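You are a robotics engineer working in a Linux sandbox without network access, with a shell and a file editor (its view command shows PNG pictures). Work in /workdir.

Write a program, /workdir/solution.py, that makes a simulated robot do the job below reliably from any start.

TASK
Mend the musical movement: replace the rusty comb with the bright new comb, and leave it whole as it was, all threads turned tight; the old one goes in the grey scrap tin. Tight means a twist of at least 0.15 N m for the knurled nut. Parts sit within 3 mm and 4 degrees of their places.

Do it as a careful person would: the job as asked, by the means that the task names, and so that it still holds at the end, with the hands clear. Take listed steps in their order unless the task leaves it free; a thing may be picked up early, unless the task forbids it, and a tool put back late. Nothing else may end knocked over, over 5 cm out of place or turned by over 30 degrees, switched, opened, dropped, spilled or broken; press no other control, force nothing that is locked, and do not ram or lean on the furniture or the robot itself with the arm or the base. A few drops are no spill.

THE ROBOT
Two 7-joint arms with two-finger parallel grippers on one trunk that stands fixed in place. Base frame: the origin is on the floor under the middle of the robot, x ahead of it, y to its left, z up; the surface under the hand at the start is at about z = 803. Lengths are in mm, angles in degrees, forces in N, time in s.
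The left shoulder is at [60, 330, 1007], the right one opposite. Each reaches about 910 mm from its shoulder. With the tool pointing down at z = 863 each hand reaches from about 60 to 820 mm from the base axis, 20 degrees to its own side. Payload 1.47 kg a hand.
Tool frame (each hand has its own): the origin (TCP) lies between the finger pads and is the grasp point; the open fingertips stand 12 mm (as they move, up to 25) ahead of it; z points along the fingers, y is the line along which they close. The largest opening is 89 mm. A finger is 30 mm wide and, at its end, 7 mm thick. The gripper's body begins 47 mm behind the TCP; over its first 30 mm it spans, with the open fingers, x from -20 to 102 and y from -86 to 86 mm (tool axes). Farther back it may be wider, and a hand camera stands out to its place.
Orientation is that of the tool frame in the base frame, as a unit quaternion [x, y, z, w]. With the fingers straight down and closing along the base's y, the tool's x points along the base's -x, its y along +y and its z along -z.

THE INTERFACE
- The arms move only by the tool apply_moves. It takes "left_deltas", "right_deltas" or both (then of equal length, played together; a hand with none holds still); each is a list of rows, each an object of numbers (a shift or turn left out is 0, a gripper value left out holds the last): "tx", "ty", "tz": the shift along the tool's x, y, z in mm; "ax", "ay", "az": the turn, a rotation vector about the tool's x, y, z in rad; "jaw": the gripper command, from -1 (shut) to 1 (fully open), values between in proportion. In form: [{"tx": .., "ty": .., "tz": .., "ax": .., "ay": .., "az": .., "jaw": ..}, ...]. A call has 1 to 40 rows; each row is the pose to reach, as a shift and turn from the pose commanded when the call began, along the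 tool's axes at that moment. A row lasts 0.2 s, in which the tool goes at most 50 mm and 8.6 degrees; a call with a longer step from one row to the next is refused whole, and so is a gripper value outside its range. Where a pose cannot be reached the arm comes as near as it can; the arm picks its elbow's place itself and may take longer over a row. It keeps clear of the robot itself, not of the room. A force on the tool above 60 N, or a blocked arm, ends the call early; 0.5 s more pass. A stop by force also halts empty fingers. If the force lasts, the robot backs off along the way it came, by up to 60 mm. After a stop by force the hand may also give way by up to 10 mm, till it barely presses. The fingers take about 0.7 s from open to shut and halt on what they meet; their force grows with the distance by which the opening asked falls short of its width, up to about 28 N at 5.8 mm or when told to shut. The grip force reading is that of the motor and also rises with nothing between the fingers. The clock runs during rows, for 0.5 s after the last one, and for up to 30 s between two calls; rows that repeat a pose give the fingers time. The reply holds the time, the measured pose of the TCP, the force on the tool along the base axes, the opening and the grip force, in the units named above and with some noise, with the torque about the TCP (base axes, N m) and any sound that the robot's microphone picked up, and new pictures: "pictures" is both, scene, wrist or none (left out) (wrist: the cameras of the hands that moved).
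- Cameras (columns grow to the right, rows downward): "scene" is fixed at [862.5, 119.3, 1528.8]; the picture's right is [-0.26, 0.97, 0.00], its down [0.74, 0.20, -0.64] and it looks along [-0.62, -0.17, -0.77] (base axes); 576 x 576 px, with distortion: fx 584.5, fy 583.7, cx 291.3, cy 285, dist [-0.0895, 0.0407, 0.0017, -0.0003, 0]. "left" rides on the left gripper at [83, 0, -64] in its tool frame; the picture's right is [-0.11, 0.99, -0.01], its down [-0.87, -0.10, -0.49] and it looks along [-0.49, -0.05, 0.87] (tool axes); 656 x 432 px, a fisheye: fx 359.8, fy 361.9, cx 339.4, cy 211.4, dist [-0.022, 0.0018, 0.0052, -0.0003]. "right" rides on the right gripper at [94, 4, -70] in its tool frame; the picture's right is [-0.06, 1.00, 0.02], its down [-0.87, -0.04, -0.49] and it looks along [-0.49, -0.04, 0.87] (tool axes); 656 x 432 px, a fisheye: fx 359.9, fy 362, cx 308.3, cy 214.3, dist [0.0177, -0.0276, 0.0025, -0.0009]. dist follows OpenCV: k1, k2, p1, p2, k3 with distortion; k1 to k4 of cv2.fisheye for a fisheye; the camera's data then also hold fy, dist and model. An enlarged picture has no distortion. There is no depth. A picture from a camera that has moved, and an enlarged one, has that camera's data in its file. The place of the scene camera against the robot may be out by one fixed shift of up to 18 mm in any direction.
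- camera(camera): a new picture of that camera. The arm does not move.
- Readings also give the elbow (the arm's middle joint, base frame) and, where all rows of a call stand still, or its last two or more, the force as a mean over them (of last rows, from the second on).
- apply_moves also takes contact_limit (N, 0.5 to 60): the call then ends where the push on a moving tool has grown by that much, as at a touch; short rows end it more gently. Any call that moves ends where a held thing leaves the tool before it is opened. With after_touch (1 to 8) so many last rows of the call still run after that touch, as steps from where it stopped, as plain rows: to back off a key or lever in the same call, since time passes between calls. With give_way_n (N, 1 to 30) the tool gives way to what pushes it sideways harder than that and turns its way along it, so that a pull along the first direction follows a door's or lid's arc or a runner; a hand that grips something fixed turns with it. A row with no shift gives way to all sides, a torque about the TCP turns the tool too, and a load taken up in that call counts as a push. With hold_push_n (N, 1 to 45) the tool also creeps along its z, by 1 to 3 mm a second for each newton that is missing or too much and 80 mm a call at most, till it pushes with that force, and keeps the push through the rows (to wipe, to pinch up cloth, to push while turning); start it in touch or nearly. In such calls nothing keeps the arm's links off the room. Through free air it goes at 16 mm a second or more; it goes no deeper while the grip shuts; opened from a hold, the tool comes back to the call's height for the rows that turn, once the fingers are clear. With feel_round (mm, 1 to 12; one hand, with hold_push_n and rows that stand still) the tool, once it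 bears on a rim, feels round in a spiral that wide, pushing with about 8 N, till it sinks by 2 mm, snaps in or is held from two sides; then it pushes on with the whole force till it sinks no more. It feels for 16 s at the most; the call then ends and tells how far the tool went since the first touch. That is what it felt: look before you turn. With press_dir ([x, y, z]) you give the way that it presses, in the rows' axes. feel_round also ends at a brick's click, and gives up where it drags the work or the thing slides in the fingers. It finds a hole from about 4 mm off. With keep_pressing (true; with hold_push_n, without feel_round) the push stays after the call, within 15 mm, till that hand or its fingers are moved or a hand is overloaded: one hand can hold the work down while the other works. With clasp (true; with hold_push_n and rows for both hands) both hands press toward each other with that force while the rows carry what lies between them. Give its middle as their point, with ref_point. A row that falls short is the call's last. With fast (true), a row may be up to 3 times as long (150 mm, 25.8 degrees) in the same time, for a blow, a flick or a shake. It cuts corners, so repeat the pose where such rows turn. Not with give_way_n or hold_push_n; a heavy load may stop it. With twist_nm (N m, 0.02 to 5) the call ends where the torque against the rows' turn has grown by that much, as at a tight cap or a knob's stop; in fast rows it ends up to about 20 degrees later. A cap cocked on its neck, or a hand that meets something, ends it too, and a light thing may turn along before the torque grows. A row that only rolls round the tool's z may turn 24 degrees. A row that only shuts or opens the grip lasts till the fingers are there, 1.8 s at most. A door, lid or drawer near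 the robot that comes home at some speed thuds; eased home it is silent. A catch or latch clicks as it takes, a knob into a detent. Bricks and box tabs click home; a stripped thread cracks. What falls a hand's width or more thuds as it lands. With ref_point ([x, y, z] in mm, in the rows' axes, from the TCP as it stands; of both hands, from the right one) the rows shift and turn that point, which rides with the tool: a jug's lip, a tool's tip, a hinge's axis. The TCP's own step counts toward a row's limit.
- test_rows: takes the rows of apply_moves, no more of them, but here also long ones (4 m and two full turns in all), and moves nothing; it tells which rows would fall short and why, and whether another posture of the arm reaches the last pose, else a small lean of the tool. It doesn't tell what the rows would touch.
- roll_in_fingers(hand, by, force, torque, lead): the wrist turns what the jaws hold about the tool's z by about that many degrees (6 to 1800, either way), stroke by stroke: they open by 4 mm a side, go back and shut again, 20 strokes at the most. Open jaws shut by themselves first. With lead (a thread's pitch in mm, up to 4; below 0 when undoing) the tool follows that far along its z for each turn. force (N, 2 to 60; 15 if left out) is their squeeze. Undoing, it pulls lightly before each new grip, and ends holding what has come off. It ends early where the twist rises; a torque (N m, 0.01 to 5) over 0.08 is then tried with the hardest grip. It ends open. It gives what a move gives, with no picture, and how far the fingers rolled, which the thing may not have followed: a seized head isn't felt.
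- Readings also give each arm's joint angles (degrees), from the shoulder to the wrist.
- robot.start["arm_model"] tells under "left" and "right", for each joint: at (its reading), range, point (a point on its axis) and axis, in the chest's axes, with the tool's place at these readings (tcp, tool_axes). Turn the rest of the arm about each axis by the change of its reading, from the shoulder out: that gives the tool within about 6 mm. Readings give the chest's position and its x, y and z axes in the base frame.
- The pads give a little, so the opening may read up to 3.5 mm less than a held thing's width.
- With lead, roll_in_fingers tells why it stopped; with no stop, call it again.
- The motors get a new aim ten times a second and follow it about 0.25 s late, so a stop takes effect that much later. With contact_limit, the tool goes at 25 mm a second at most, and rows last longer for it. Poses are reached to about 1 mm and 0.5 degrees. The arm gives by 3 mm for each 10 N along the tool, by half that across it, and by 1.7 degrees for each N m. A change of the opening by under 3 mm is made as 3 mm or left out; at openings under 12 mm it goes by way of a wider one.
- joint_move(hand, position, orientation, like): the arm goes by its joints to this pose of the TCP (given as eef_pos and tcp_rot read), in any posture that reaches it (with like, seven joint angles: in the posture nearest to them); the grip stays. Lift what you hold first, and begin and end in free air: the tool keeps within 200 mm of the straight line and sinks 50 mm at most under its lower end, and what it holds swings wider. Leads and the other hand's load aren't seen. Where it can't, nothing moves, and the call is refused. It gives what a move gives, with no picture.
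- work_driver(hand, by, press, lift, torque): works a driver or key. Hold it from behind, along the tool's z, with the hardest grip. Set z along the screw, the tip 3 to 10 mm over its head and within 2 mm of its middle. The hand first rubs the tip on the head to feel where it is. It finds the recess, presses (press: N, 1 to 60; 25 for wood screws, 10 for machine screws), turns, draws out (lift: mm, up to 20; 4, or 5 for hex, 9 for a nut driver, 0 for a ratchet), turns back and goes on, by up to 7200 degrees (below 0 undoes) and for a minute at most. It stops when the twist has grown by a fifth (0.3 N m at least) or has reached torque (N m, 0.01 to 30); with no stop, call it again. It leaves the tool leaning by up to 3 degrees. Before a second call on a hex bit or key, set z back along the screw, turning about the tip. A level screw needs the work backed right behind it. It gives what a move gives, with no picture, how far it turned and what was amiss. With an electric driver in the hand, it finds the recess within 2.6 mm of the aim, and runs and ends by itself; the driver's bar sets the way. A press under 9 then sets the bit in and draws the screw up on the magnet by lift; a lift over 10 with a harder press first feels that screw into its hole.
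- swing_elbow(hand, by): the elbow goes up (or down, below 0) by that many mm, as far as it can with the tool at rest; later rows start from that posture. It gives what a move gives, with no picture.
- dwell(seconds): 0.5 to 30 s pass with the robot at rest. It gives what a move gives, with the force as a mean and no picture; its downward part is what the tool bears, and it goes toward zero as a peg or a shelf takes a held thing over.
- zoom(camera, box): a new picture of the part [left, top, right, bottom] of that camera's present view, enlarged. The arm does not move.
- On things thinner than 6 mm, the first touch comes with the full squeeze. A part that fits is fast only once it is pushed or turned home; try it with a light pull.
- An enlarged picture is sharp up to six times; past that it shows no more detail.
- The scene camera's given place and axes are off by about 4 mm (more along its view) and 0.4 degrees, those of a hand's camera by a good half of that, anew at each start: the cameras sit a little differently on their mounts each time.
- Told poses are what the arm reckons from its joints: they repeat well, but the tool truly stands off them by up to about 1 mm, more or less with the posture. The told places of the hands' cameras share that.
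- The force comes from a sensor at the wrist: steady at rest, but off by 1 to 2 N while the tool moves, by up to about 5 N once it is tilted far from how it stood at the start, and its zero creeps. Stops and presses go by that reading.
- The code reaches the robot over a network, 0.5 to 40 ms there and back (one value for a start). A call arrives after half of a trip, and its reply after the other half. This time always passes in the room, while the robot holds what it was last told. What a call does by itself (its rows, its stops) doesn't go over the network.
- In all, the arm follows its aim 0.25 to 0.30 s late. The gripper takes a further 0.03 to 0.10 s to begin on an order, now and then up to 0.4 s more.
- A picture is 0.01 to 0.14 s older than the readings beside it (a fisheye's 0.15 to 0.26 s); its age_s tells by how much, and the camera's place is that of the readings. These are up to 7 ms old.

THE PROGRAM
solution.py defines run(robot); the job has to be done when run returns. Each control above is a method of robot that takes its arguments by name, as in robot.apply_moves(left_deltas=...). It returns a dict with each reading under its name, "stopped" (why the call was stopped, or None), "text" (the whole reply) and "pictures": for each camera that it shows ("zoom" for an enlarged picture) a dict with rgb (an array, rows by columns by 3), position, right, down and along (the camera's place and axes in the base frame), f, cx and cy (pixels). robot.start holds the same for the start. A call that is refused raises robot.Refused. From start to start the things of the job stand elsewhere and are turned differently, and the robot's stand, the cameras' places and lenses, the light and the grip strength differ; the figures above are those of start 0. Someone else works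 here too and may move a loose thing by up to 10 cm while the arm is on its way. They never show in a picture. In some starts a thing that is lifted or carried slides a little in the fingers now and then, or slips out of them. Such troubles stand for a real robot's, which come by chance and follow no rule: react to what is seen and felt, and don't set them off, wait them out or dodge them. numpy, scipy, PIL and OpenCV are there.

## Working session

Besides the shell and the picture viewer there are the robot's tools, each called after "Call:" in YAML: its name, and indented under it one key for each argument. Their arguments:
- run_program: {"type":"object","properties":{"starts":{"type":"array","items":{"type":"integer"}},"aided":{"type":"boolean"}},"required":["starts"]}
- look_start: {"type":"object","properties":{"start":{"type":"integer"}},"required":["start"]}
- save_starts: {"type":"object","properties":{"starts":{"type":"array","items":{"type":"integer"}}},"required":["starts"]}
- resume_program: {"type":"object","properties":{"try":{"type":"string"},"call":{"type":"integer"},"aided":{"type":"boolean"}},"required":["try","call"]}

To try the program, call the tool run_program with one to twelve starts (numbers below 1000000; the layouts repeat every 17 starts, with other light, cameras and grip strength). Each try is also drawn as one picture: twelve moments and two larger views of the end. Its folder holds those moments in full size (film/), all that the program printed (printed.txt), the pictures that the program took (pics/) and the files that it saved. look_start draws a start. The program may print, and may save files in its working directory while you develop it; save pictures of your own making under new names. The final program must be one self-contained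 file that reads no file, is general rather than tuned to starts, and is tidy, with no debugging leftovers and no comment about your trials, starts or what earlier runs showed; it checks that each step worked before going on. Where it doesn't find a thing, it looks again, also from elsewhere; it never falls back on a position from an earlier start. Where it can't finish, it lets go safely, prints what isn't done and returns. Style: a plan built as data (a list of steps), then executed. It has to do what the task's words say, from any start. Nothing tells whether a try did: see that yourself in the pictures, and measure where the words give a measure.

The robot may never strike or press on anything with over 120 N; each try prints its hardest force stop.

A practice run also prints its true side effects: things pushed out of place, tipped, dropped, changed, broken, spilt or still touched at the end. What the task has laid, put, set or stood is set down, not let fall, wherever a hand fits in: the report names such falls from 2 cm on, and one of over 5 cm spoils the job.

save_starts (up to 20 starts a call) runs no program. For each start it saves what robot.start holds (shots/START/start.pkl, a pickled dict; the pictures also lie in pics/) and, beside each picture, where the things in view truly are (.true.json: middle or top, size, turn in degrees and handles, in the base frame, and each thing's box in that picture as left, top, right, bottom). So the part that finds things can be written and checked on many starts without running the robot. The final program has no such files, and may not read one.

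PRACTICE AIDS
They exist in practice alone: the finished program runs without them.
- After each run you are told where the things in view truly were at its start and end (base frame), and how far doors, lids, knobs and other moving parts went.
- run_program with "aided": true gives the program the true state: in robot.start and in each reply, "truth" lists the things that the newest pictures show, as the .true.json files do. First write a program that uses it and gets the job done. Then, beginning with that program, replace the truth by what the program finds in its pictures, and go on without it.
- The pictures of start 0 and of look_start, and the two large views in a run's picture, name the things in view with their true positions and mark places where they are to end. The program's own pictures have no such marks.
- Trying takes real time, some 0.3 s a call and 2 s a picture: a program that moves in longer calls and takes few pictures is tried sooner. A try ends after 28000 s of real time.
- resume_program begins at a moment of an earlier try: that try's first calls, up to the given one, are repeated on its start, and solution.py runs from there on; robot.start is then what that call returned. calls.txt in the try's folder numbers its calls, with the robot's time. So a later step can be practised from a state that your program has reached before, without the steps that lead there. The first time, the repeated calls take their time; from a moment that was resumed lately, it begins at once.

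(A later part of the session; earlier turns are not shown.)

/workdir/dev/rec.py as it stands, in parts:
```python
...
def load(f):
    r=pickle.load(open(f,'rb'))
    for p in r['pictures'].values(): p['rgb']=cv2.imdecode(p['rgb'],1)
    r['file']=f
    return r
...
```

```bash
cd /workdir; sed -n '326,386p' runs/012_start0/moves.txt | cut -c1-170 | awk 'NR>28'; echo ......; sed -n '460,527p' runs/012_start0/moves.txt | cut -c1-150
```

```text
374 left t 667.0 real 791 rows 1 {} p [542.5, 65.2, 888.1] F [-0.8, 0.6, 0.4] M [0.04, 0.05, -0.02] open 22.8 J [21.1, 19.9, 8.6, 104.8, -3.5, 55.6, 134.3]  
375 left t 668.2 real 793 rows 3 {} p [542.5, 65.2, 888.1] F [-2.3, 1.4, 3.1] M [0.03, 0.12, 0.01] open 22.8 J [21.1, 19.9, 8.6, 104.8, -3.5, 55.6, 134.3]  
376 left t 669.4 real 795 rows 3 {} p [542.4, 65.2, 888.1] F [-2.3, 1.9, 2.9] M [-0.06, 0.09, 0.05] open 22.8 J [20.7, 20.0, 9.1, 104.7, -3.7, 55.6, 130.6]  
377 left t 670.5 real 797 rows 3 {} p [542.5, 65.1, 888.1] F [-1.8, 1.7, 3.7] M [0.08, 0.15, 0.11] open 22.8 J [20.2, 20.0, 9.5, 104.7, -3.8, 55.6, 126.7]  
378 left t 671.7 real 799 rows 3 {} p [542.6, 65.1, 888.1] F [-2.5, 1.6, 3.6] M [-0.09, 0.13, 0.09] open 22.8 J [19.8, 20.1, 10.1, 104.6, -4.0, 55.7, 122.9]  
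379 left t 672.9 real 801 rows 3 {} p [542.7, 65.0, 888.1] F [-2.5, 1.6, 4.1] M [-0.04, 0.1, 0.07] open 22.8 J [19.3, 20.2, 10.6, 104.6, -4.2, 55.7, 119.1]  
380 left t 674.1 real 803 rows 3 {} p [543.0, 64.8, 888.1] F [-0.4, 0.7, 3.1] M [0.1, 0.12, 0.2] open 22.8 J [18.8, 20.2, 11.1, 104.5, -4.4, 55.7, 115.1]  
381 left t 675.2 real 805 rows 3 {} p [543.3, 64.4, 888.1] F [-0.4, 0.2, 3.7] M [0.15, 0.1, 0.09] open 22.8 J [18.4, 20.4, 11.6, 104.4, -4.7, 55.8, 111.3]  
382 left t 676.4 real 807 rows 3 {} p [543.3, 64.4, 888.1] F [-0.3, -0.9, 3.4] M [0.01, 0.15, 0.25] open 22.8 J [17.8, 20.4, 12.2, 104.4, -4.8, 55.8, 107.3]  
383 left t 677.4 real 808 rows 1 {} p [543.3, 65.5, 886.2] F [0.1, 0.0, 0.3] M [0.0, 0.01, 0.0] open 33.6 J [17.8, 20.4, 12.1, 104.7, -4.8, 55.5, 107.2]  
384 left t 679.4 real 810 rows 7 {} p [542.9, 64.9, 911.1] F [-0.1, -0.3, 0.6] M [0.03, -0.01, 0.0] open 33.6 J [17.8, 18.7, 12.3, 102.8, -4.2, 59.0, 106.9]  
# put the first nut on its stud
386 left t 681.3 real 813 rows 1 {} p [542.9, 64.9, 911.2] F [0.0, -0.3, 0.7] M [0.03, 0.0, 0.0] open 33.6 J [17.8, 18.6, 12.3, 102.8, -4.2, 59.0, 106.9]  
387 left t 686.1 real 816 rows 21 {} p [527.8, 148.7, 853.7] F [-0.1, -0.3, 0.4] M [0.05, 0.0, 0.0] open 33.6 J [-1.8, 15.5, 24.1, 118.8, -8.5, 47.3, -5.2]  
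389 left t 687.4 real 817 rows 3 {} p [527.8, 148.8, 853.8] F [0.2, -0.1, 0.7] M [0.01, 0.04, 0.0] open 33.6 J [-1.8, 15.5, 24.1, 118.8, -8.5, 47.3, -5.2]  
390 left t 688.4 real 818 rows 2 {} p [526.7, 148.4, 852.7] F [-0.1, 0.1, 0.5] M [-0.01, 0.0, 0.01] open 33.6 J [-1.8, 15.5, 24.1, 119.0, -8.6, 47.1, -5.1]  
391 left t 689.4 real 819 rows 2 {} p [527.8, 148.5, 852.8] F [-0.1, 0.0, 0.4] M [-0.01, -0.01, 0.01] open 33.6 J [-1.8, 15.6, 24.0, 118.8, -8.6, 47.2, -5.1]  
392 left t 690.3 real 819 rows 2 {} p [527.4, 149.2, 851.9] F [0.0, 0.0, 0.4] M [0.0, 0.0, 0.01] open 33.6 J [-1.8, 15.6, 24.0, 119.0, -8.6, 47.0, -5.2]  
393 left t 693.1 real 821 rows 11 {'contact_limit': 4} p [527.1, 149.4, 831.4] F [0.2, -0.3, 0.7] M [0.04, 0.04, 0.01] open 33.6 J [-1.3, 17.8, 23.3, 120.0, -10.0, 44.1, 
394 left t 694.1 real 822 rows 2 {} p [527.1, 148.4, 830.3] F [0.2, -0.5, 0.5] M [0.09, 0.04, 0.01] open 33.6 J [-1.2, 18.0, 23.3, 119.9, -10.1, 44.0, -4.0]  
395 left t 695.9 real 823 rows 2 {} p [526.8, 149.6, 830.3] F [0.0, 0.0, 0.5] M [0.0, 0.0, 0.01] open 33.6 J [-1.3, 17.9, 23.3, 120.0, -10.1, 43.9, -4.2]  
396 left t 696.9 real 824 rows 2 {} p [527.1, 148.3, 831.2] F [0.2, -0.1, 0.2] M [0.01, 0.04, 0.0] open 33.6 J [-1.2, 17.9, 23.3, 119.9, -10.1, 44.1, -4.1]  
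397 left t 697.9 real 825 rows 1 {} p [527.1, 148.3, 831.1] F [0.2, -0.1, 0.4] M [0.02, 0.04, 0.0] open 22.8 J [-1.2, 17.9, 23.3, 119.9, -10.1, 44.1, -4.1]  
398 left t 698.8 real 826 rows 2 {'contact_limit': 7} p [527.6, 148.4, 837.0] F [0.3, -0.3, 0.1] M [0.04, 0.05, 0.0] open 22.8 J [-1.3, 17.3, 23.5, 119.6, -9.7, 44.9, -4.
399 left t 702.2 real 829 rows 14 {} p [505.5, 28.9, 910.6] F [0.2, -0.4, 0.5] M [0.05, 0.04, 0.01] open 22.8 J [7.9, 18.0, 29.0, 106.1, -10.0, 58.5, 0.0]  
401 left t 704.4 real 834 rows 3 {} p [506.4, 27.2, 910.8] F [0.6, -0.3, 0.4] M [0.04, 0.1, 0.02] open 22.8 J [8.5, 19.0, 28.8, 104.5, -10.6, 60.2, 0.5]  
402 left t 705.4 real 835 rows 2 {} p [506.3, 27.5, 909.5] F [0.4, 0.0, 0.0] M [0.01, 0.07, 0.01] open 22.8 J [8.5, 19.1, 28.8, 104.6, -10.7, 60.1, 0.5]  
403 left t 706.4 real 836 rows 2 {} p [506.3, 27.3, 910.6] F [0.3, -0.1, 0.1] M [0.01, 0.05, 0.01] open 22.8 J [8.5, 19.0, 28.8, 104.5, -10.6, 60.2, 0.5]  
404 left t 707.4 real 837 rows 2 {} p [506.0, 28.5, 909.4] F [0.1, -0.1, 0.0] M [0.01, 0.02, 0.02] open 22.8 J [8.4, 18.9, 28.8, 104.8, -10.6, 60.0, 0.4]  
405 left t 709.6 real 840 rows 14 {'contact_limit': 3} p [506.5, 27.7, 899.3] F [-0.1, -1.2, 1.0] M [0.0, 0.01, 0.01] open 22.8 J [8.6, 19.8, 28.6, 105.4, -11.1, 58.6, 0.
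406 left t 710.4 real 841 rows 1 {'contact_limit': 7} p [506.7, 28.1, 902.6] F [0.0, -0.3, -0.2] M [0.04, 0.02, 0.0] open 22.8 J [8.6, 19.5, 28.6, 105.2, -11.0, 59.0, 0.6
407 left t 712.4 real 843 rows 7 {} p [506.6, 28.3, 910.5] F [0.1, -0.3, 0.0] M [0.05, 0.03, 0.0] open 22.8 J [8.5, 18.9, 28.7, 104.6, -10.6, 60.2, 0.4]  
409 left t 714.6 real 847 rows 3 {} p [506.6, 28.3, 910.5] F [0.1, -0.3, 0.1] M [0.04, 0.03, 0.0] open 22.8 J [8.5, 18.9, 28.7, 104.6, -10.6, 60.2, 0.4]  
......
484 left t 849.9 real 1015 rows 3 {} p [504.5, 29.3, 887.6] F [-3.2, 1.1, 5.5] M [0.08, 0.05, 0.12] open 22.3 J [28.4, 17.3, 6.1, 108.5, -2.0, 54.2, 1
485 left t 851.1 real 1018 rows 3 {} p [504.4, 29.3, 887.6] F [-1.5, -0.4, 4.7] M [0.07, 0.12, 0.19] open 22.3 J [27.9, 17.3, 6.6, 108.7, -2.0, 54.0, 
486 left t 852.3 real 1020 rows 3 {} p [504.4, 29.2, 887.5] F [-1.5, -0.5, 4.6] M [0.13, 0.01, 0.1] open 22.1 J [27.5, 17.3, 7.1, 108.6, -2.3, 54.1, 1
487 left t 853.5 real 1022 rows 3 {} p [504.8, 29.3, 887.5] F [-1.9, 0.1, 5.4] M [0.02, 0.14, 0.11] open 22.1 J [27.1, 17.5, 7.5, 108.3, -2.6, 54.4, 1
488 left t 854.6 real 1025 rows 3 {} p [504.8, 29.5, 887.5] F [-2.2, -0.1, 4.9] M [0.03, 0.01, 0.23] open 22.1 J [26.6, 17.4, 8.0, 108.6, -2.6, 54.1, 
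489 left t 855.8 real 1027 rows 3 {} p [505.2, 29.6, 887.2] F [-2.1, 0.0, 5.1] M [0.01, -0.04, 0.17] open 22.1 J [26.2, 17.5, 8.5, 108.4, -2.9, 54.2, 
490 left t 857.0 real 1030 rows 3 {} p [505.4, 29.8, 887.2] F [-0.8, -0.5, 4.3] M [0.15, 0.1, 0.24] open 22.1 J [25.7, 17.4, 9.0, 108.6, -3.0, 53.9, 1
491 left t 858.2 real 1033 rows 3 {} p [505.6, 29.5, 887.1] F [-1.8, 1.7, 6.2] M [-0.11, -0.01, 0.22] open 22.1 J [25.5, 17.6, 9.4, 108.3, -3.7, 54.3,
492 left t 859.3 real 1035 rows 3 {} p [505.7, 30.0, 887.1] F [0.3, -0.3, 4.7] M [0.22, 0.2, 0.19] open 22.1 J [24.9, 17.6, 9.9, 108.4, -3.6, 54.1, 95
493 left t 860.5 real 1037 rows 3 {} p [506.0, 29.7, 887.1] F [-0.6, 0.7, 6.7] M [0.29, 0.19, 0.18] open 22.3 J [24.5, 17.5, 10.4, 108.5, -3.8, 53.9, 
494 left t 861.7 real 1040 rows 3 {} p [506.1, 29.7, 887.0] F [-0.2, 0.4, 6.3] M [0.13, 0.04, 0.26] open 22.3 J [24.0, 17.7, 10.9, 108.3, -4.1, 54.2, 
495 left t 862.9 real 1042 rows 3 {} p [506.0, 29.9, 886.9] F [0.8, 0.1, 4.3] M [0.04, 0.13, 0.2] open 22.3 J [23.6, 17.6, 11.3, 108.5, -4.2, 54.0, 83
496 left t 864.0 real 1044 rows 3 {} p [506.2, 29.4, 886.9] F [1.1, -1.2, 4.3] M [-0.04, -0.11, 0.17] open 22.3 J [23.0, 17.7, 11.9, 108.4, -4.2, 54.0
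497 left t 865.2 real 1046 rows 3 {} p [506.2, 30.1, 886.8] F [1.0, 0.3, 5.5] M [0.02, 0.09, 0.24] open 22.3 J [22.5, 17.8, 12.4, 108.3, -4.4, 54.3, 7
498 left t 866.4 real 1049 rows 3 {} p [505.8, 29.0, 886.9] F [1.8, -1.1, 5.3] M [0.08, 0.08, 0.22] open 22.3 J [22.1, 17.8, 12.9, 108.3, -4.7, 54.1, 
499 left t 867.6 real 1051 rows 3 {} p [505.1, 29.3, 887.0] F [-0.5, -0.2, 5.9] M [0.21, 0.06, 0.18] open 22.3 J [21.8, 17.8, 13.4, 108.5, -5.1, 54.1,
500 left t 868.8 real 1053 rows 3 {} p [505.7, 29.8, 886.7] F [1.8, -1.0, 4.0] M [0.27, 0.19, 0.14] open 22.3 J [21.2, 17.8, 14.0, 108.5, -5.1, 54.0, 
501 left t 869.9 real 1055 rows 3 {} p [504.9, 29.2, 886.5] F [2.0, -2.0, 2.6] M [-0.01, -0.03, 0.1] open 22.3 J [20.8, 17.7, 14.5, 108.7, -5.4, 53.9,
502 left t 871.1 real 1057 rows 3 {} p [505.1, 30.0, 886.6] F [0.0, 0.7, 5.1] M [-0.19, -0.01, 0.21] open 22.8 J [20.3, 17.8, 14.9, 108.7, -5.5, 53.9,
503 left t 872.3 real 1060 rows 3 {} p [504.9, 30.0, 886.5] F [-0.3, 1.2, 6.1] M [0.06, 0.04, 0.32] open 22.8 J [19.8, 17.9, 15.4, 108.6, -5.6, 54.2, 
504 left t 873.5 real 1062 rows 3 {} p [505.1, 30.1, 886.4] F [-0.9, 1.1, 6.5] M [0.02, 0.06, 0.28] open 22.8 J [19.3, 18.0, 16.0, 108.5, -5.8, 54.2, 
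505 left t 874.6 real 1065 rows 3 {} p [504.6, 30.1, 886.4] F [0.1, 0.3, 5.5] M [0.11, 0.09, 0.21] open 22.8 J [18.9, 18.0, 16.5, 108.6, -6.1, 54.2, 4
506 left t 875.8 real 1067 rows 3 {} p [504.6, 30.2, 886.1] F [-0.2, 0.4, 5.5] M [0.04, 0.11, 0.23] open 22.3 J [18.5, 18.0, 16.9, 108.6, -6.3, 54.2, 
507 left t 877.6 real 1070 rows 1 {} p [504.6, 30.2, 886.1] F [0.2, -0.1, 0.5] M [0.04, 0.05, 0.02] open 31.3 J [18.5, 18.0, 16.9, 108.6, -6.3, 54.2, 
508 left t 879.4 real 1071 rows 6 {} p [504.6, 29.7, 887.5] F [0.0, 0.1, 0.3] M [-0.01, 0.02, 0.01] open 31.3 J [30.3, 17.3, 4.1, 108.5, -1.6, 54.2, 1
509 left t 880.4 real 1072 rows 2 {} p [504.7, 29.6, 887.5] F [0.1, 0.0, 0.3] M [0.01, 0.04, 0.01] open 31.3 J [30.2, 17.3, 4.2, 108.5, -1.6, 54.2, 13
510 left t 881.4 real 1072 rows 2 {} p [504.5, 30.9, 887.5] F [0.2, -0.1, 0.5] M [0.03, 0.04, 0.02] open 31.3 J [30.2, 17.2, 4.1, 108.7, -1.5, 54.2, 1
511 left t 882.3 real 1073 rows 2 {} p [504.7, 29.7, 887.2] F [0.3, -0.1, 0.6] M [0.03, 0.06, 0.02] open 31.3 J [30.2, 17.3, 4.2, 108.4, -1.6, 54.2, 1
512 left t 883.3 real 1074 rows 1 {} p [505.0, 29.9, 887.3] F [1.6, 0.2, 0.4] M [0.07, -0.04, 0.14] open 22.8 J [30.2, 17.3, 4.1, 108.4, -1.6, 54.2, 1
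513 left t 884.5 real 1077 rows 3 {} p [504.9, 29.8, 887.3] F [1.9, 1.1, 2.8] M [-0.05, 0.11, -0.13] open 22.8 J [30.3, 17.3, 4.1, 108.5, -1.6, 54.1, 
514 left t 885.3 real 1078 rows 22 {'twist_nm': 0.07} p [502.9, 28.8, 887.3] F [-2.6, -0.8, 1.8] M [0.04, -0.04, -0.1] open 22.3 J [30.2, 17.2, 4.3, 1
515 left t 886.3 real 1080 rows 1 {} p [504.6, 29.9, 887.4] F [0.5, -0.2, 0.4] M [0.03, 0.09, 0.01] open 31.5 J [30.4, 17.1, 4.1, 108.8, -1.9, 53.9, 1
516 left t 887.2 real 1080 rows 2 {} p [506.3, 31.4, 887.4] F [0.2, -0.2, 0.4] M [0.03, 0.05, 0.01] open 31.5 J [30.4, 17.2, 3.8, 108.6, -1.8, 54.0, 1
517 left t 888.2 real 1081 rows 2 {} p [504.6, 29.8, 887.8] F [0.1, 0.1, 0.7] M [0.01, 0.04, 0.02] open 31.5 J [30.6, 17.1, 3.9, 108.7, -1.8, 53.9, 13
518 left t 889.2 real 1082 rows 2 {} p [504.7, 29.8, 887.8] F [0.0, 0.1, 0.6] M [0.0, 0.01, 0.02] open 31.5 J [30.6, 17.1, 3.9, 108.7, -1.8, 53.9, 133
519 left t 890.2 real 1082 rows 2 {} p [504.6, 30.6, 886.7] F [-0.1, 0.1, 0.6] M [-0.01, 0.01, 0.01] open 31.5 J [30.5, 17.1, 3.9, 109.0, -1.8, 53.7, 
520 left t 891.2 real 1084 rows 1 {} p [503.7, 30.6, 886.6] F [-1.7, -0.2, 1.0] M [0.01, 0.17, 0.16] open 22.3 J [30.5, 17.1, 3.9, 108.9, -1.7, 53.9, 
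521 left t 892.3 real 1086 rows 3 {} p [503.8, 30.6, 886.6] F [-2.6, 0.5, 5.1] M [0.19, 0.04, 0.03] open 22.3 J [30.5, 17.1, 3.9, 108.9, -1.7, 53.8, 1
522 left t 893.5 real 1089 rows 3 {} p [504.2, 29.9, 886.7] F [-2.7, -0.2, 5.6] M [0.05, 0.08, 0.1] open 22.1 J [30.0, 17.1, 4.4, 108.9, -1.6, 53.7, 1
523 left t 894.7 real 1091 rows 3 {} p [504.9, 30.1, 886.8] F [-0.4, -1.1, 4.4] M [0.07, 0.04, 0.28] open 22.1 J [29.4, 17.1, 4.9, 109.0, -1.6, 53.4, 
524 left t 896.1 real 1093 rows 1 {} p [504.9, 30.2, 886.7] F [0.3, -0.1, 0.5] M [0.03, 0.05, 0.01] open 34.5 J [29.4, 17.1, 4.9, 109.0, -1.6, 53.4, 1
525 left t 898.1 real 1095 rows 7 {} p [504.4, 30.5, 908.7] F [0.2, 0.0, 0.3] M [0.02, 0.04, 0.01] open 34.5 J [29.5, 15.6, 4.9, 107.1, -1.8, 57.2, 12
527 left t 904.5 real 1101 rows 23 {} p [505.0, 52.7, 1007.7] F [0.1, -0.2, 0.1] M [0.03, 0.03, 0.02] open 34.5 J [26.5, -9.2, 5.5, 132.3, 0.5, 26.6, 
# put the cover back
529 left t 908.6 real 1107 rows 1 {} p [504.9, 52.7, 1007.7] F [0.0, -0.3, 0.2] M [0.05, 0.01, 0.03] open 38.4 J [26.5, -9.2, 5.5, 132.3, 0.5, 26.6, 0
530 left t 912.8 real 1110 rows 18 {} p [668.5, 194.5, 915.4] F [0.1, 0.1, 0.6] M [0.0, 0.03, 0.02] open 38.4 J [15.9, 32.2, -4.4, 81.5, 2.5, 65.9, -4
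532 left t 914.3 real 1112 rows 3 {} p [669.4, 194.7, 915.2] F [0.3, 0.0, 0.4] M [0.02, 0.06, 0.01] open 38.4 J [15.8, 32.3, -4.4, 81.2, 2.5, 66.0, -5
533 left t 915.3 real 1113 rows 2 {} p [671.7, 192.2, 914.2] F [0.1, -0.3, 0.3] M [0.06, 0.03, 0.01] open 38.4 J [15.9, 33.0, -4.3, 80.3, 2.5, 66.2, -
534 left t 916.3 real 1113 rows 2 {} p [671.6, 192.3, 914.1] F [-0.1, -0.2, 0.2] M [0.05, 0.01, 0.01] open 38.4 J [15.9, 33.0, -4.3, 80.3, 2.5, 66.2, 
535 left t 919.2 real 1115 rows 12 {'contact_limit': 4} p [671.4, 192.4, 891.2] F [0.2, 0.0, 0.4] M [0.02, 0.04, 0.02] open 38.4 J [15.8, 34.0, -4.2, 
536 left t 920.4 real 1116 rows 1 {} p [671.2, 192.4, 892.1] F [0.2, -0.2, 1.3] M [0.14, 0.06, 0.06] open 18.4 J [15.8, 34.0, -4.2, 82.5, 2.5, 63.1, -
537 left t 921.4 real 1117 rows 2 {'contact_limit': 7} p [671.2, 193.0, 896.8] F [0.0, -0.2, -0.7] M [0.04, 0.02, 0.02] open 18.4 J [15.8, 33.7, -4.2,
538 left t 925.6 real 1122 rows 18 {} p [538.0, 13.2, 974.0] F [0.2, 0.3, -0.6] M [-0.03, 0.05, 0.01] open 18.4 J [28.5, 19.5, 6.0, 90.9, -2.2, 69.1, 
540 left t 928.2 real 1126 rows 3 {} p [539.5, 12.8, 974.1] F [0.3, -0.2, -0.5] M [0.04, 0.06, 0.01] open 18.4 J [28.4, 19.4, 6.0, 91.0, -1.9, 68.6, -
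541 left t 929.2 real 1127 rows 2 {} p [536.9, 13.1, 974.7] F [0.1, -0.5, -0.5] M [0.09, 0.03, 0.0] open 18.4 J [28.4, 19.0, 6.0, 91.6, -1.9, 68.6, -8
542 left t 930.2 real 1128 rows 2 {} p [537.8, 14.6, 974.4] F [0.0, -0.3, -0.5] M [0.05, 0.01, 0.01] open 18.4 J [28.3, 19.0, 6.0, 91.6, -1.8, 68.5, -
543 left t 931.2 real 1129 rows 2 {} p [537.1, 13.2, 975.0] F [0.4, -0.4, -0.3] M [0.07, 0.08, 0.01] open 18.4 J [28.4, 18.9, 6.0, 91.6, -1.9, 68.6, -
544 left t 938.4 real 1137 rows 34 {'contact_limit': 3} p [537.9, 13.1, 914.3] F [0.5, 0.0, 0.6] M [0.02, 0.13, 0.02] open 18.4 J [28.3, 21.8, 6.1, 97
545 left t 939.6 real 1138 rows 1 {} p [537.9, 13.1, 914.3] F [0.3, 0.0, 0.5] M [0.02, 0.07, 0.01] open 37.5 J [28.3, 21.8, 6.1, 97.6, -2.4, 59.8, -8.
546 left t 941.6 real 1139 rows 7 {} p [537.7, 13.5, 936.2] F [0.1, 0.1, 0.4] M [0.0, 0.03, 0.01] open 37.5 J [28.2, 20.6, 6.2, 95.7, -2.2, 63.0, -8.5
# take the hands away
548 left t 944.6 real 1144 rows 4 {} p [537.7, 13.4, 993.4] F [0.3, 0.2, 0.3] M [-0.02, 0.07, 0.01] open 37.5 J [28.1, 18.7, 6.5, 88.9, -2.0, 71.6, -8
549 left t 948.6 real 1146 rows 17 {} p [294.2, 417.7, 1151.8] F [0.4, -0.2, 0.0] M [0.04, 0.08, 0.01] open 37.5 J [12.7, -44.2, -17.6, 120.3, -12.3, 
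```

```bash
cd /workdir; ls runs/012_start0 runs/010_start1; sed -n '425,484p' runs/012_start0/moves.txt | grep -v "rows 2 {}" | sed 's/J \[.*\]//' | cut -c1-200 | tail -32; grep -n "^48[0-4]" runs/012_start0/moves.txt | sed 's/J \[.*\]//'
```

```text
runs/010_start1:
calls.txt
film
film.png
moves.txt
pics
printed.txt
rec
solution.py

runs/012_start0:
calls.txt
film
film.png
log.txt
moves.txt
pics
printed.txt
rec
solution.py
table.pkl
474 left t 832.4 real 989 rows 3 {} p [504.1, 30.1, 887.2] F [-0.1, 0.0, 0.6] M [0.02, 0.0, 0.01] open 22.1   
475 left t 838.3 real 1001 rows 22 {'twist_nm': 0.07} p [503.9, 29.7, 887.0] F [0.8, -0.8, 0.6] M [0.09, -0.04, -0.05] open 22.1  stopped in row 17 (left hand): the torque grew by the amount asked; th
476 left t 840.1 real 1004 rows 1 {} p [503.9, 29.8, 885.7] F [0.3, 0.0, 0.1] M [0.0, 0.05, 0.01] open 31.3   
477 left t 842.5 real 1005 rows 9 {} p [504.2, 30.2, 886.3] F [0.3, -0.3, 0.4] M [0.05, 0.06, 0.01] open 31.3   
481 left t 846.4 real 1008 rows 1 {} p [504.3, 29.5, 887.6] F [-0.3, 0.4, 0.4] M [-0.04, 0.11, 0.09] open 22.3   
482 left t 847.6 real 1011 rows 3 {} p [504.6, 29.3, 887.6] F [-3.5, 1.8, 5.8] M [-0.04, 0.22, 0.09] open 22.3   
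483 left t 848.7 real 1013 rows 3 {} p [504.6, 29.3, 887.6] F [-2.3, 1.8, 5.8] M [0.02, 0.17, 0.14] open 22.3   
484 left t 849.9 real 1015 rows 3 {} p [504.5, 29.3, 887.6] F [-3.2, 1.1, 5.5] M [0.08, 0.05, 0.12] open 22.3   
485 left t 851.1 real 1018 rows 3 {} p [504.4, 29.3, 887.6] F [-1.5, -0.4, 4.7] M [0.07, 0.12, 0.19] open 22.3   
486 left t 852.3 real 1020 rows 3 {} p [504.4, 29.2, 887.5] F [-1.5, -0.5, 4.6] M [0.13, 0.01, 0.1] open 22.1   
487 left t 853.5 real 1022 rows 3 {} p [504.8, 29.3, 887.5] F [-1.9, 0.1, 5.4] M [0.02, 0.14, 0.11] open 22.1   
488 left t 854.6 real 1025 rows 3 {} p [504.8, 29.5, 887.5] F [-2.2, -0.1, 4.9] M [0.03, 0.01, 0.23] open 22.1   
489 left t 855.8 real 1027 rows 3 {} p [505.2, 29.6, 887.2] F [-2.1, 0.0, 5.1] M [0.01, -0.04, 0.17] open 22.1   
490 left t 857.0 real 1030 rows 3 {} p [505.4, 29.8, 887.2] F [-0.8, -0.5, 4.3] M [0.15, 0.1, 0.24] open 22.1   
491 left t 858.2 real 1033 rows 3 {} p [505.6, 29.5, 887.1] F [-1.8, 1.7, 6.2] M [-0.11, -0.01, 0.22] open 22.1   
492 left t 859.3 real 1035 rows 3 {} p [505.7, 30.0, 887.1] F [0.3, -0.3, 4.7] M [0.22, 0.2, 0.19] open 22.1   
493 left t 860.5 real 1037 rows 3 {} p [506.0, 29.7, 887.1] F [-0.6, 0.7, 6.7] M [0.29, 0.19, 0.18] open 22.3   
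494 left t 861.7 real 1040 rows 3 {} p [506.1, 29.7, 887.0] F [-0.2, 0.4, 6.3] M [0.13, 0.04, 0.26] open 22.3   
495 left t 862.9 real 1042 rows 3 {} p [506.0, 29.9, 886.9] F [0.8, 0.1, 4.3] M [0.04, 0.13, 0.2] open 22.3   
496 left t 864.0 real 1044 rows 3 {} p [506.2, 29.4, 886.9] F [1.1, -1.2, 4.3] M [-0.04, -0.11, 0.17] open 22.3   
497 left t 865.2 real 1046 rows 3 {} p [506.2, 30.1, 886.8] F [1.0, 0.3, 5.5] M [0.02, 0.09, 0.24] open 22.3   
498 left t 866.4 real 1049 rows 3 {} p [505.8, 29.0, 886.9] F [1.8, -1.1, 5.3] M [0.08, 0.08, 0.22] open 22.3   
499 left t 867.6 real 1051 rows 3 {} p [505.1, 29.3, 887.0] F [-0.5, -0.2, 5.9] M [0.21, 0.06, 0.18] open 22.3   
500 left t 868.8 real 1053 rows 3 {} p [505.7, 29.8, 886.7] F [1.8, -1.0, 4.0] M [0.27, 0.19, 0.14] open 22.3   
501 left t 869.9 real 1055 rows 3 {} p [504.9, 29.2, 886.5] F [2.0, -2.0, 2.6] M [-0.01, -0.03, 0.1] open 22.3   
502 left t 871.1 real 1057 rows 3 {} p [505.1, 30.0, 886.6] F [0.0, 0.7, 5.1] M [-0.19, -0.01, 0.21] open 22.8   
503 left t 872.3 real 1060 rows 3 {} p [504.9, 30.0, 886.5] F [-0.3, 1.2, 6.1] M [0.06, 0.04, 0.32] open 22.8   
504 left t 873.5 real 1062 rows 3 {} p [505.1, 30.1, 886.4] F [-0.9, 1.1, 6.5] M [0.02, 0.06, 0.28] open 22.8   
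505 left t 874.6 real 1065 rows 3 {} p [504.6, 30.1, 886.4] F [0.1, 0.3, 5.5] M [0.11, 0.09, 0.21] open 22.8   
506 left t 875.8 real 1067 rows 3 {} p [504.6, 30.2, 886.1] F [-0.2, 0.4, 5.5] M [0.04, 0.11, 0.23] open 22.3   
507 left t 877.6 real 1070 rows 1 {} p [504.6, 30.2, 886.1] F [0.2, -0.1, 0.5] M [0.04, 0.05, 0.02] open 31.3   
508 left t 879.4 real 1071 rows 6 {} p [504.6, 29.7, 887.5] F [0.0, 0.1, 0.3] M [-0.01, 0.02, 0.01] open 31.3   
456:480 left t 845.4 real 1007 rows 2 {} p [504.4, 29.5, 887.6] F [0.1, 0.0, 0.2] M [0.01, 0.03, 0.01] open 31.3   
457:481 left t 846.4 real 1008 rows 1 {} p [504.3, 29.5, 887.6] F [-0.3, 0.4, 0.4] M [-0.04, 0.11, 0.09] open 22.3   
458:482 left t 847.6 real 1011 rows 3 {} p [504.6, 29.3, 887.6] F [-3.5, 1.8, 5.8] M [-0.04, 0.22, 0.09] open 22.3   
459:483 left t 848.7 real 1013 rows 3 {} p [504.6, 29.3, 887.6] F [-2.3, 1.8, 5.8] M [0.02, 0.17, 0.14] open 22.3   
460:484 left t 849.9 real 1015 rows 3 {} p [504.5, 29.3, 887.6] F [-3.2, 1.1, 5.5] M [0.08, 0.05, 0.12] open 22.3   
```

```bash
cd /workdir; python3 - <<'E'
import pickle
r=pickle.load(open('runs/012_start0/rec/526.pkl','rb'))
for k,v in r['last'].items(): print(k, v if 'model' not in k else '')
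for t in r['truth'] if isinstance(r['truth'],list) else r['truth'].values(): print(t)
E
sed -n '475p;495p' runs/012_start0/calls.txt | cut -c1-400; grep "^475" runs/012_start0/moves.txt; cat runs/012_start0/printed.txt; grep -il roll_in runs/*/calls.txt; for r in 006 007 008 009; do echo == $r; cut -c1-260 runs/${r}_start0/printed.txt | tail -12; done
```

```text
stopped None
time 898.1
left_eef_pos [504.4, 30.5, 908.7]
left_tcp_rot [0.703, 0.711, 0.001, 0.001]
left_contact_force [0.2, 0.0, 0.3]
left_mean force [0.23, -0.01, 0.52]
left_moment [0.02, 0.04, 0.01]
left_opening 34.5
left_grip_force 0.1
left_joint angles [29.5, 15.6, 4.9, 107.1, -1.8, 57.2, 125.9]
left_elbow [170.0, 261.9, 1275.0]
right_eef_pos [302.7, -421.8, 1153.1]
right_tcp_rot [0.769, 0.64, -0.001, -0.003]
right_contact_force [-0.5, 0.3, 1.3]
right_mean force [-0.58, 0.38, 1.22]
right_moment [-0.05, -0.08, -0.01]
right_opening 34.5
right_grip_force 0.1
right_joint angles [8.6, -41.1, -16.2, 118.9, -10.6, 101.1, -85.3]
right_elbow [-91.3, -367.9, 1261.1]
left joints allow a turn about the tool's z of [330.0, -50.0]
chest position [-0.0, -0.1, 1007.1]
chest axes [[1.0, 0.0, 0.0], [0.0, 1.0, 0.0], [0.0, 0.0, 1.0]]
{'name': 'bright new comb', 'centre': [534.0, 27.0, 847.0], 'size': [83.0, 41.0, 11.0], 'yaw': -164.0, 'tilt': 0, 'foot_top_z': [842.0, 853.0]}
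{'name': 'brass clamp bar', 'centre': [532.0, 37.0, 857.0], 'size': [76.0, 15.0, 8.0], 'yaw': -165.0, 'tilt': 0, 'foot_top_z': [853.0, 860.0]}
{'name': 'clear dust cover', 'centre': [671.0, 194.0, 843.0], 'size': [160.0, 94.0, 82.0], 'yaw': -137.0, 'tilt': 0, 'foot_top_z': [803.0, 884.0]}
{'name': 'knurled nut', 'centre': [557.0, 44.0, 867.0], 'size': [23.0, 23.0, 13.0], 'yaw': 81.0, 'tilt': 0, 'foot_top_z': [860.0, 874.0]}
{'name': 'knurled nut', 'centre': [506.0, 30.0, 867.0], 'size': [23.0, 23.0, 13.0], 'yaw': 136.0, 'tilt': 0, 'foot_top_z': [860.0, 874.0]}
{'name': 'rusty comb', 'centre': [409.0, -119.0, 812.0], 'size': [83.0, 41.0, 11.0], 'yaw': -156.0, 'tilt': 0, 'foot_top_z': [807.0, 818.0]}
{'name': 'scrap tin', 'top': [406.0, -116.0, 807.0], 'size': [129.0, 92.0], 'yaw': -156.0}
{'name': 'musical movement', 'centre': [538.0, 14.0, 837.0], 'size': [186.0, 118.0, 68.0], 'yaw': -165.0, 'tilt': 0, 'foot_top_z': [803.0, 871.0]}
{'name': 'grey scrap tin', 'centre': [406.0, -116.0, 814.0], 'size': [134.0, 98.0, 22.0], 'yaw': -156.0, 'tilt': 0, 'foot_top_z': [803.0, 825.0]}
{'name': 'long gas lighter', 'centre': [507.0, -224.0, 815.0], 'size': [253.0, 30.0, 24.0], 'yaw': -132.0, 'tilt': 0, 'foot_top_z': [803.0, 827.0], 'handles': [[563.0, -162.0, 815.0]]}
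{'name': 'lighter trigger', 'centre': [528.0, -201.0, 833.0], 'handles': [[528.0, -201.0, 836.0]], 'moves': 'slides', 'axis': [0.0, 0.0, -1.0], 'now': -0.0, 'shut_open': [0.0, 3.0]}
{'name': 'plant jug', 'centre': [719.0, -94.0, 863.0], 'size': [124.0, 82.0, 121.0], 'yaw': -83.0, 'tilt': 0, 'foot_top_z': [803.0, 923.0]}
{'name': 'music box crank', 'centre': [783.0, -21.0, 827.0], 'handles': [[774.0, -18.0, 824.0]], 'moves': 'turns', 'axis': [0.97, -0.26, 0.0], 'pivot': [821.0, -31.0, 852.0], 'now': -0.0, 'shut_open': [0.0, 360.0]}
{'name': 'candle snuffer', 'centre': [593.0, -287.0, 821.0], 'size': [235.0, 39.0, 38.0], 'yaw': -123.0, 'tilt': 0, 'foot_top_z': [802.0, 841.0], 'handles': [[632.0, -227.0, 813.0]]}
{'name': 'music box lid', 'centre': [900.0, -49.0, 881.0], 'handles': [[919.0, 24.0, 882.0]], 'moves': 'turns', 'axis': [0.97, -0.26, 0.0], 'pivot': [886.0, -103.0, 876.0], 'now': -0.0, 'shut_open': [0.0, 100.0]}
{'name': 'walnut music box', 'centre': [899.0, -52.0, 839.0], 'size': [163.0, 106.0, 72.0], 'yaw': 165.0, 'tilt': 0, 'foot_top_z': [803.0, 875.0]}
475 838.3 s apply_moves
495 862.9 s apply_moves
475 left t 838.3 real 1001 rows 22 {'twist_nm': 0.07} p [503.9, 29.7, 887.0] F [0.8, -0.8, 0.6] M [0.09, -0.04, -0.05] open 22.1 J [6.1, 19.9, 30.9, 108.2, -12.3, 55.3, -42.9] stopped in row 17 (left hand): the torque grew by the amount asked; the commanded pose is now the measured one 
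The movement is mended.
runs/004_start0/calls.txt
runs/005_start0/calls.txt
runs/006_start0/calls.txt
runs/007_start0/calls.txt
runs/008_start0/calls.txt
runs/009_start0/calls.txt
== 006
touch comb top t 486.7 p [527.6, 47.9, 876.8] q [-0.378, 0.926, 0.001, 0.0] F [0.1, 0.0, 0.8] M [0.01, 0.01, 0.0] open 27.6 g 0.1 J [16.9, 20.5, 15.8, 106.5, -6.8, 53.9, -99.9] stop stopped in row 19 (left hand): the force on the tool changed by as much as was
bar t 488.4 p [526.9, 48.6, 877.7] q [-0.375, 0.927, 0.002, -0.001] F [-0.9, 1.4, 0.5] M [0.07, 0.08, 0.05] open 15.2 g 27.9 J [16.8, 20.4, 15.9, 106.6, -6.8, 54.1, -100.3] stop None
bar up t 490.0 p [526.5, 48.7, 881.2] q [-0.373, 0.928, 0.001, -0.002] F [0.6, 0.0, -1.2] M [0.0, 0.07, 0.0] open 15.2 g 27.8 J [16.6, 20.1, 16.0, 106.4, -6.5, 54.6, -100.7] stop stopped in row 5 (left hand): the force on the tool changed by as much as was ask
    [('brass clamp bar', [526.0, 48.0, 860.0], -136.0, 0, [856.0, 864.0])]
put t 494.2 p [414.9, 15.9, 888.0] q [-0.379, 0.924, -0.038, 0.035] F [0.1, -0.2, -9.9] M [-0.1, 0.25, -0.01] open 15.2 g 27.3 J [20.6, 3.1, 21.7, 129.0, -4.4, 42.5, -90.1] stop stopped in row 3 (left hand): the force on the tool changed by as much as was aske
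[540.01534926  73.080249   950.79404143] t 497.5 p [539.8, 72.8, 950.2] q [-0.369, 0.913, -0.063, -0.163] F [0.2, -0.2, 0.6] M [0.02, 0.02, -0.01] open 35.2 g 0.1 J [8.6, 22.3, 14.7, 91.7, 13.2, 75.4, -117.6] stop None
[471.14522916   7.96331069 949.76279442] t 499.5 p [472.0, 8.3, 948.9] q [-0.362, 0.895, 0.098, 0.24] F [-0.3, 0.2, 0.0] M [-0.02, -0.03, -0.02] open 35.2 g 0.2 J [34.7, 12.7, 16.4, 108.0, -36.6, 67.5, -68.4] stop None
[561.54350079  -2.16640761 955.35458265] t 500.3 p [474.8, 7.8, 949.1] q [-0.387, 0.885, 0.104, 0.238] F [-0.2, -0.3, 0.1] M [0.02, -0.01, 0.01] open 35.2 g 0.1 J [35.1, 14.2, 16.1, 105.7, -36.2, 69.7, -66.1] stop None
touch teeth t 508.8 p [526.7, 48.0, 861.2] q [-0.375, 0.927, -0.001, 0.0] F [0.4, -0.1, 2.3] M [0.02, 0.08, 0.0] open 32.4 g 0.4 J [17.3, 21.6, 15.2, 107.8, -7.0, 51.5, -99.9] stop None
comb t 510.6 p [526.5, 48.0, 861.0] q [-0.375, 0.927, 0.004, 0.0] F [0.4, -0.1, 0.6] M [0.01, 0.07, 0.0] open 0.0 g 20.3 J [17.6, 21.8, 15.1, 107.4, -7.4, 52.1, -99.6] stop None
comb up t 517.7 p [527.1, 47.8, 925.3] q [-0.371, 0.929, 0.0, 0.0] F [-0.1, -0.3, -0.3] M [0.04, -0.02, 0.0] open 0.0 g 20.7 J [16.6, 17.1, 16.3, 103.0, -5.3, 60.7, -101.6] stop None
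    [('rusty comb', [423.0, 8.0, 853.0], -135.0, 4, [845.0, 862.0])]
== 007
touch comb top t 310.8 p [526.4, 47.6, 869.5] q [-0.377, 0.926, -0.002, -0.003] F [0.2, -0.1, 0.1] M [0.02, 0.04, 0.0] open 28.3 g 0.0 J [13.6, 21.4, 19.4, 107.1, -8.2, 53.0, -99.0] stop None real 83
bar t 312.6 p [526.4, 47.3, 870.9] q [-0.373, 0.928, 0.002, 0.001] F [0.6, -0.2, 0.0] M [-0.02, 0.09, 0.01] open 20.7 g 27.3 J [13.9, 21.3, 19.3, 107.0, -8.9, 53.3, -98.9] stop None real 85
bar up t 317.2 p [527.0, 48.5, 909.7] q [-0.373, 0.928, -0.001, 0.0] F [0.2, -0.1, -2.0] M [0.01, 0.05, 0.0] open 20.7 g 27.9 J [13.1, 18.2, 20.1, 104.6, -7.2, 58.3, -100.3] stop None real 89
    [('brass clamp bar', [528.0, 49.0, 896.0], -136.0, 0, [892.0, 900.0])]
put t 321.3 p [400.7, 19.4, 835.1] q [-0.377, 0.926, -0.001, -0.002] F [0.4, 0.1, -1.0] M [-0.01, 0.08, 0.0] open 20.7 g 27.8 J [17.7, 10.5, 24.8, 128.9, -6.2, 41.6, -88.9] stop stopped in row 5 (left hand): the force on the tool changed by as much real 95
[540.01534926  73.080249   950.79404143] t 325.7 p [539.5, 71.9, 950.3] q [-0.367, 0.914, -0.064, -0.161] F [0.3, 0.0, 0.4] M [0.01, 0.04, -0.01] open 36.3 g 0.1 J [5.3, 22.5, 18.9, 92.1, 11.6, 74.8, -116.7] stop None real 97
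 t 326.7 p [539.6, 72.1, 950.3] q [-0.367, 0.914, -0.064, -0.161] F [0.5, -0.3, 0.4] M [0.05, 0.07, -0.03] open 36.3 g 0.0 J [5.3, 22.5, 18.9, 92.1, 11.6, 74.8, -116.7] stop None real 97
[471.14522916   7.96331069 949.76279442] t 329.5 p [472.3, 8.5, 949.0] q [-0.364, 0.895, 0.096, 0.239] F [-0.3, -0.3, -0.2] M [0.03, -0.04, 0.01] open 36.3 g 0.1 J [31.2, 12.8, 20.2, 108.0, -37.3, 67.9, -67.7] stop None real 100
 t 330.5 p [472.2, 8.5, 949.1] q [-0.364, 0.895, 0.096, 0.24] F [-0.2, -0.3, -0.1] M [0.04, -0.03, 0.01] open 36.3 g 0.0 J [31.2, 12.8, 20.2, 108.0, -37.3, 67.8, -67.7] stop None real 100
touch teeth t 341.8 p [526.4, 47.5, 859.5] q [-0.375, 0.927, 0.0, 0.001] F [0.0, 0.0, 0.2] M [-0.01, 0.01, 0.0] open 32.4 g 0.0 J [14.6, 22.1, 18.4, 107.8, -8.9, 51.5, -98.7] stop None real 107
comb t 343.6 p [526.5, 47.9, 860.7] q [-0.374, 0.928, 0.001, -0.003] F [0.4, 0.4, 0.2] M [-0.15, 0.02, -0.16] open 17.2 g 28.1 J [14.3, 22.2, 18.6, 107.4, -8.4, 52.1, -99.2] stop None real 108
comb up t 344.9 p [525.6, 48.3, 860.7] q [-0.375, 0.927, 0.001, -0.003] F [-0.4, 1.0, 0.2] M [-0.06, 0.44, -0.11] open 17.2 g 27.9 J [14.3, 22.0, 18.6, 107.6, -8.5, 52.1, -99.1] stop stopped in row 4 (left hand): the force on the tool changed by as much real 1
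== 008
(0, 1.3) t 375.8 p [525.7, 48.3, 878.1] q [-0.376, 0.927, 0.0, -0.001] F [0.0, 0.0, 0.5] M [0.03, 0.01, -0.01] open 15.2 g 28.3 J [12.9, 20.6, 20.3, 106.8, -8.6, 54.1, -98.8] stop stopped in row 25 (left hand): the force on the tool changed by as muc real 58
(0, 0) t 386.5 p [526.1, 48.0, 877.9] q [-0.372, 0.928, 0.001, -0.001] F [0.1, 0.2, 0.5] M [0.02, 0.04, 0.02] open 15.2 g 27.3 J [12.7, 20.7, 20.5, 106.8, -8.7, 54.2, -99.2] stop stopped in row 25 (left hand): the force on the tool changed by as muc real 69
    [('brass clamp bar', [527.0, 49.0, 857.0], -136.0, 0, [853.0, 861.0]), ('musical movement', [543.0, 33.0, 837.0], -136.0, 0, [803.0, 871.0])]
nut t 396.1 p [480.3, 114.9, 830.2] q [-0.375, 0.927, -0.002, 0.0] F [0.6, -0.1, 0.2] M [0.0, 0.09, 0.0] open 22.3 g 27.7 J [7.9, 12.5, 19.4, 126.9, -6.0, 41.4, -104.5] stop None real 77
(3, 0) t 404.9 p [543.2, 63.9, 898.5] q [-0.376, 0.927, 0.002, 0.001] F [0.2, 0.0, 0.7] M [0.01, 0.07, 0.0] open 22.1 g 28.3 J [10.9, 20.4, 20.4, 103.5, -8.5, 57.6, -101.2] stop stopped in row 8 (left hand): the force on the tool changed by as much real 86
(0, 2.2) t 411.4 p [543.7, 68.4, 891.5] q [-0.373, 0.928, -0.001, 0.0] F [0.5, 0.0, 0.4] M [-0.08, 0.03, 0.02] open 22.1 g 27.5 J [10.2, 20.4, 20.4, 104.7, -8.4, 56.2, -102.1] stop stopped in row 13 (left hand): the force on the tool changed by as muc real 95
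(0, -2.2) t 416.0 p [547.4, 64.4, 898.3] q [-0.373, 0.928, -0.001, 0.0] F [0.3, 0.0, 0.6] M [0.0, 0.05, 0.01] open 22.1 g 28.2 J [10.5, 20.9, 20.5, 102.8, -8.5, 57.7, -101.9] stop stopped in row 8 (left hand): the force on the tool changed by as much real 101
(2, 0) t 420.5 p [544.3, 65.0, 898.3] q [-0.377, 0.926, -0.001, 0.0] F [0.4, 0.1, 0.7] M [0.0, 0.08, 0.0] open 22.1 g 27.7 J [10.5, 20.4, 20.5, 103.6, -8.4, 57.4, -101.3] stop stopped in row 7 (left hand): the force on the tool changed by as much real 106
(-2, 0) t 426.0 p [547.2, 67.6, 898.5] q [-0.373, 0.928, 0.002, 0.001] F [0.3, 0.1, 0.4] M [-0.01, 0.07, 0.0] open 22.1 g 27.4 J [10.3, 20.8, 20.4, 102.9, -8.7, 58.0, -102.0] stop stopped in row 8 (left hand): the force on the tool changed by as much real 113
(0, 1.3) t 431.5 p [544.9, 66.8, 898.5] q [-0.373, 0.928, -0.001, 0.0] F [0.4, 0.2, 0.8] M [-0.01, 0.09, 0.01] open 22.1 g 27.9 J [10.1, 20.3, 20.7, 103.7, -8.2, 57.3, -102.2] stop stopped in row 9 (left hand): the force on the tool changed by as much real 120
(0, 0) t 437.0 p [545.6, 66.2, 898.5] q [-0.377, 0.926, -0.001, -0.001] F [0.3, -0.1, 0.5] M [0.03, 0.06, 0.01] open 22.1 g 28.0 J [10.2, 20.5, 20.6, 103.4, -8.3, 57.5, -101.6] stop stopped in row 8 (left hand): the force on the tool changed by as much real 12
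    [('knurled nut', [546.0, 67.0, 878.0], 32.0, 0, [871.0, 884.0]), ('knurled nut', [441.0, 75.0, 809.0], 43.0, 0, [803.0, 816.0]), ('musical movement', [542.0, 33.0, 837.0], -135.0, 0, [803.0, 871.0])]
== 009
[0, 30, 0] [-0.1  0.6  0.4] [0.  0.5 0. ] [ 0.51 -0.04  0.  ]
[0, -30, 0] [-0.2  0.5  0.5] [-0.4  0.7  0.3] [ 0.51 -0.04  0.  ]
[1, 0, 0] [0.  0.3 0. ] [-0.1  0.4 -0.1] [ 0.51 -0.04  0.  ]
[-1, 0, 0] [ 0.1 -0.2 -0.1] [ 0.1 -0.1 -0.2] [ 0.51 -0.04  0.  ]
[0, 1, 0] [-0.4  0.  -0.2] [-0.4 -0.1 -0.3] [ 0.51 -0.04  0.  ]
[0, -1, 0] [-0.1  0.1 -0.2] [ 0.   0.1 -0.2] [ 0.51 -0.04  0.  ]
[0, 0, 20] [-0.5  0.6 -0.1] [-0.4  0.5 -0.3] [ 0.51 -0.04  0.  ]
[0, 0, -10] [-0.2  0.5 -0.5] [-0.3  0.5 -0.4] [ 0.51 -0.04  0.  ]
[0, 0, -10] [-0.3  0.2 -0.3] [-0.4  0.4 -0.3] [ 0.51 -0.04  0.  ]
[100, 50, 0] [0.  0.3 0.3] [-0.2  0.1  0.5] [ 0.51 -0.04  0.  ]
[-100, -50, 0] [-0.5  0.9 -0.4] [-0.3  0.9 -0.6] [ 0.51 -0.04  0.  ]
{'stopped': None, 'text': 'left hand would fall short: row 7 (row 7: the arm is stretched; short by 8.0 mm and 0.0 degrees; no clear posture reaches the last pose from here; it does with the tool turned by [0.0, -15.0, 0.0] degrees about the base axes)', 'left
```

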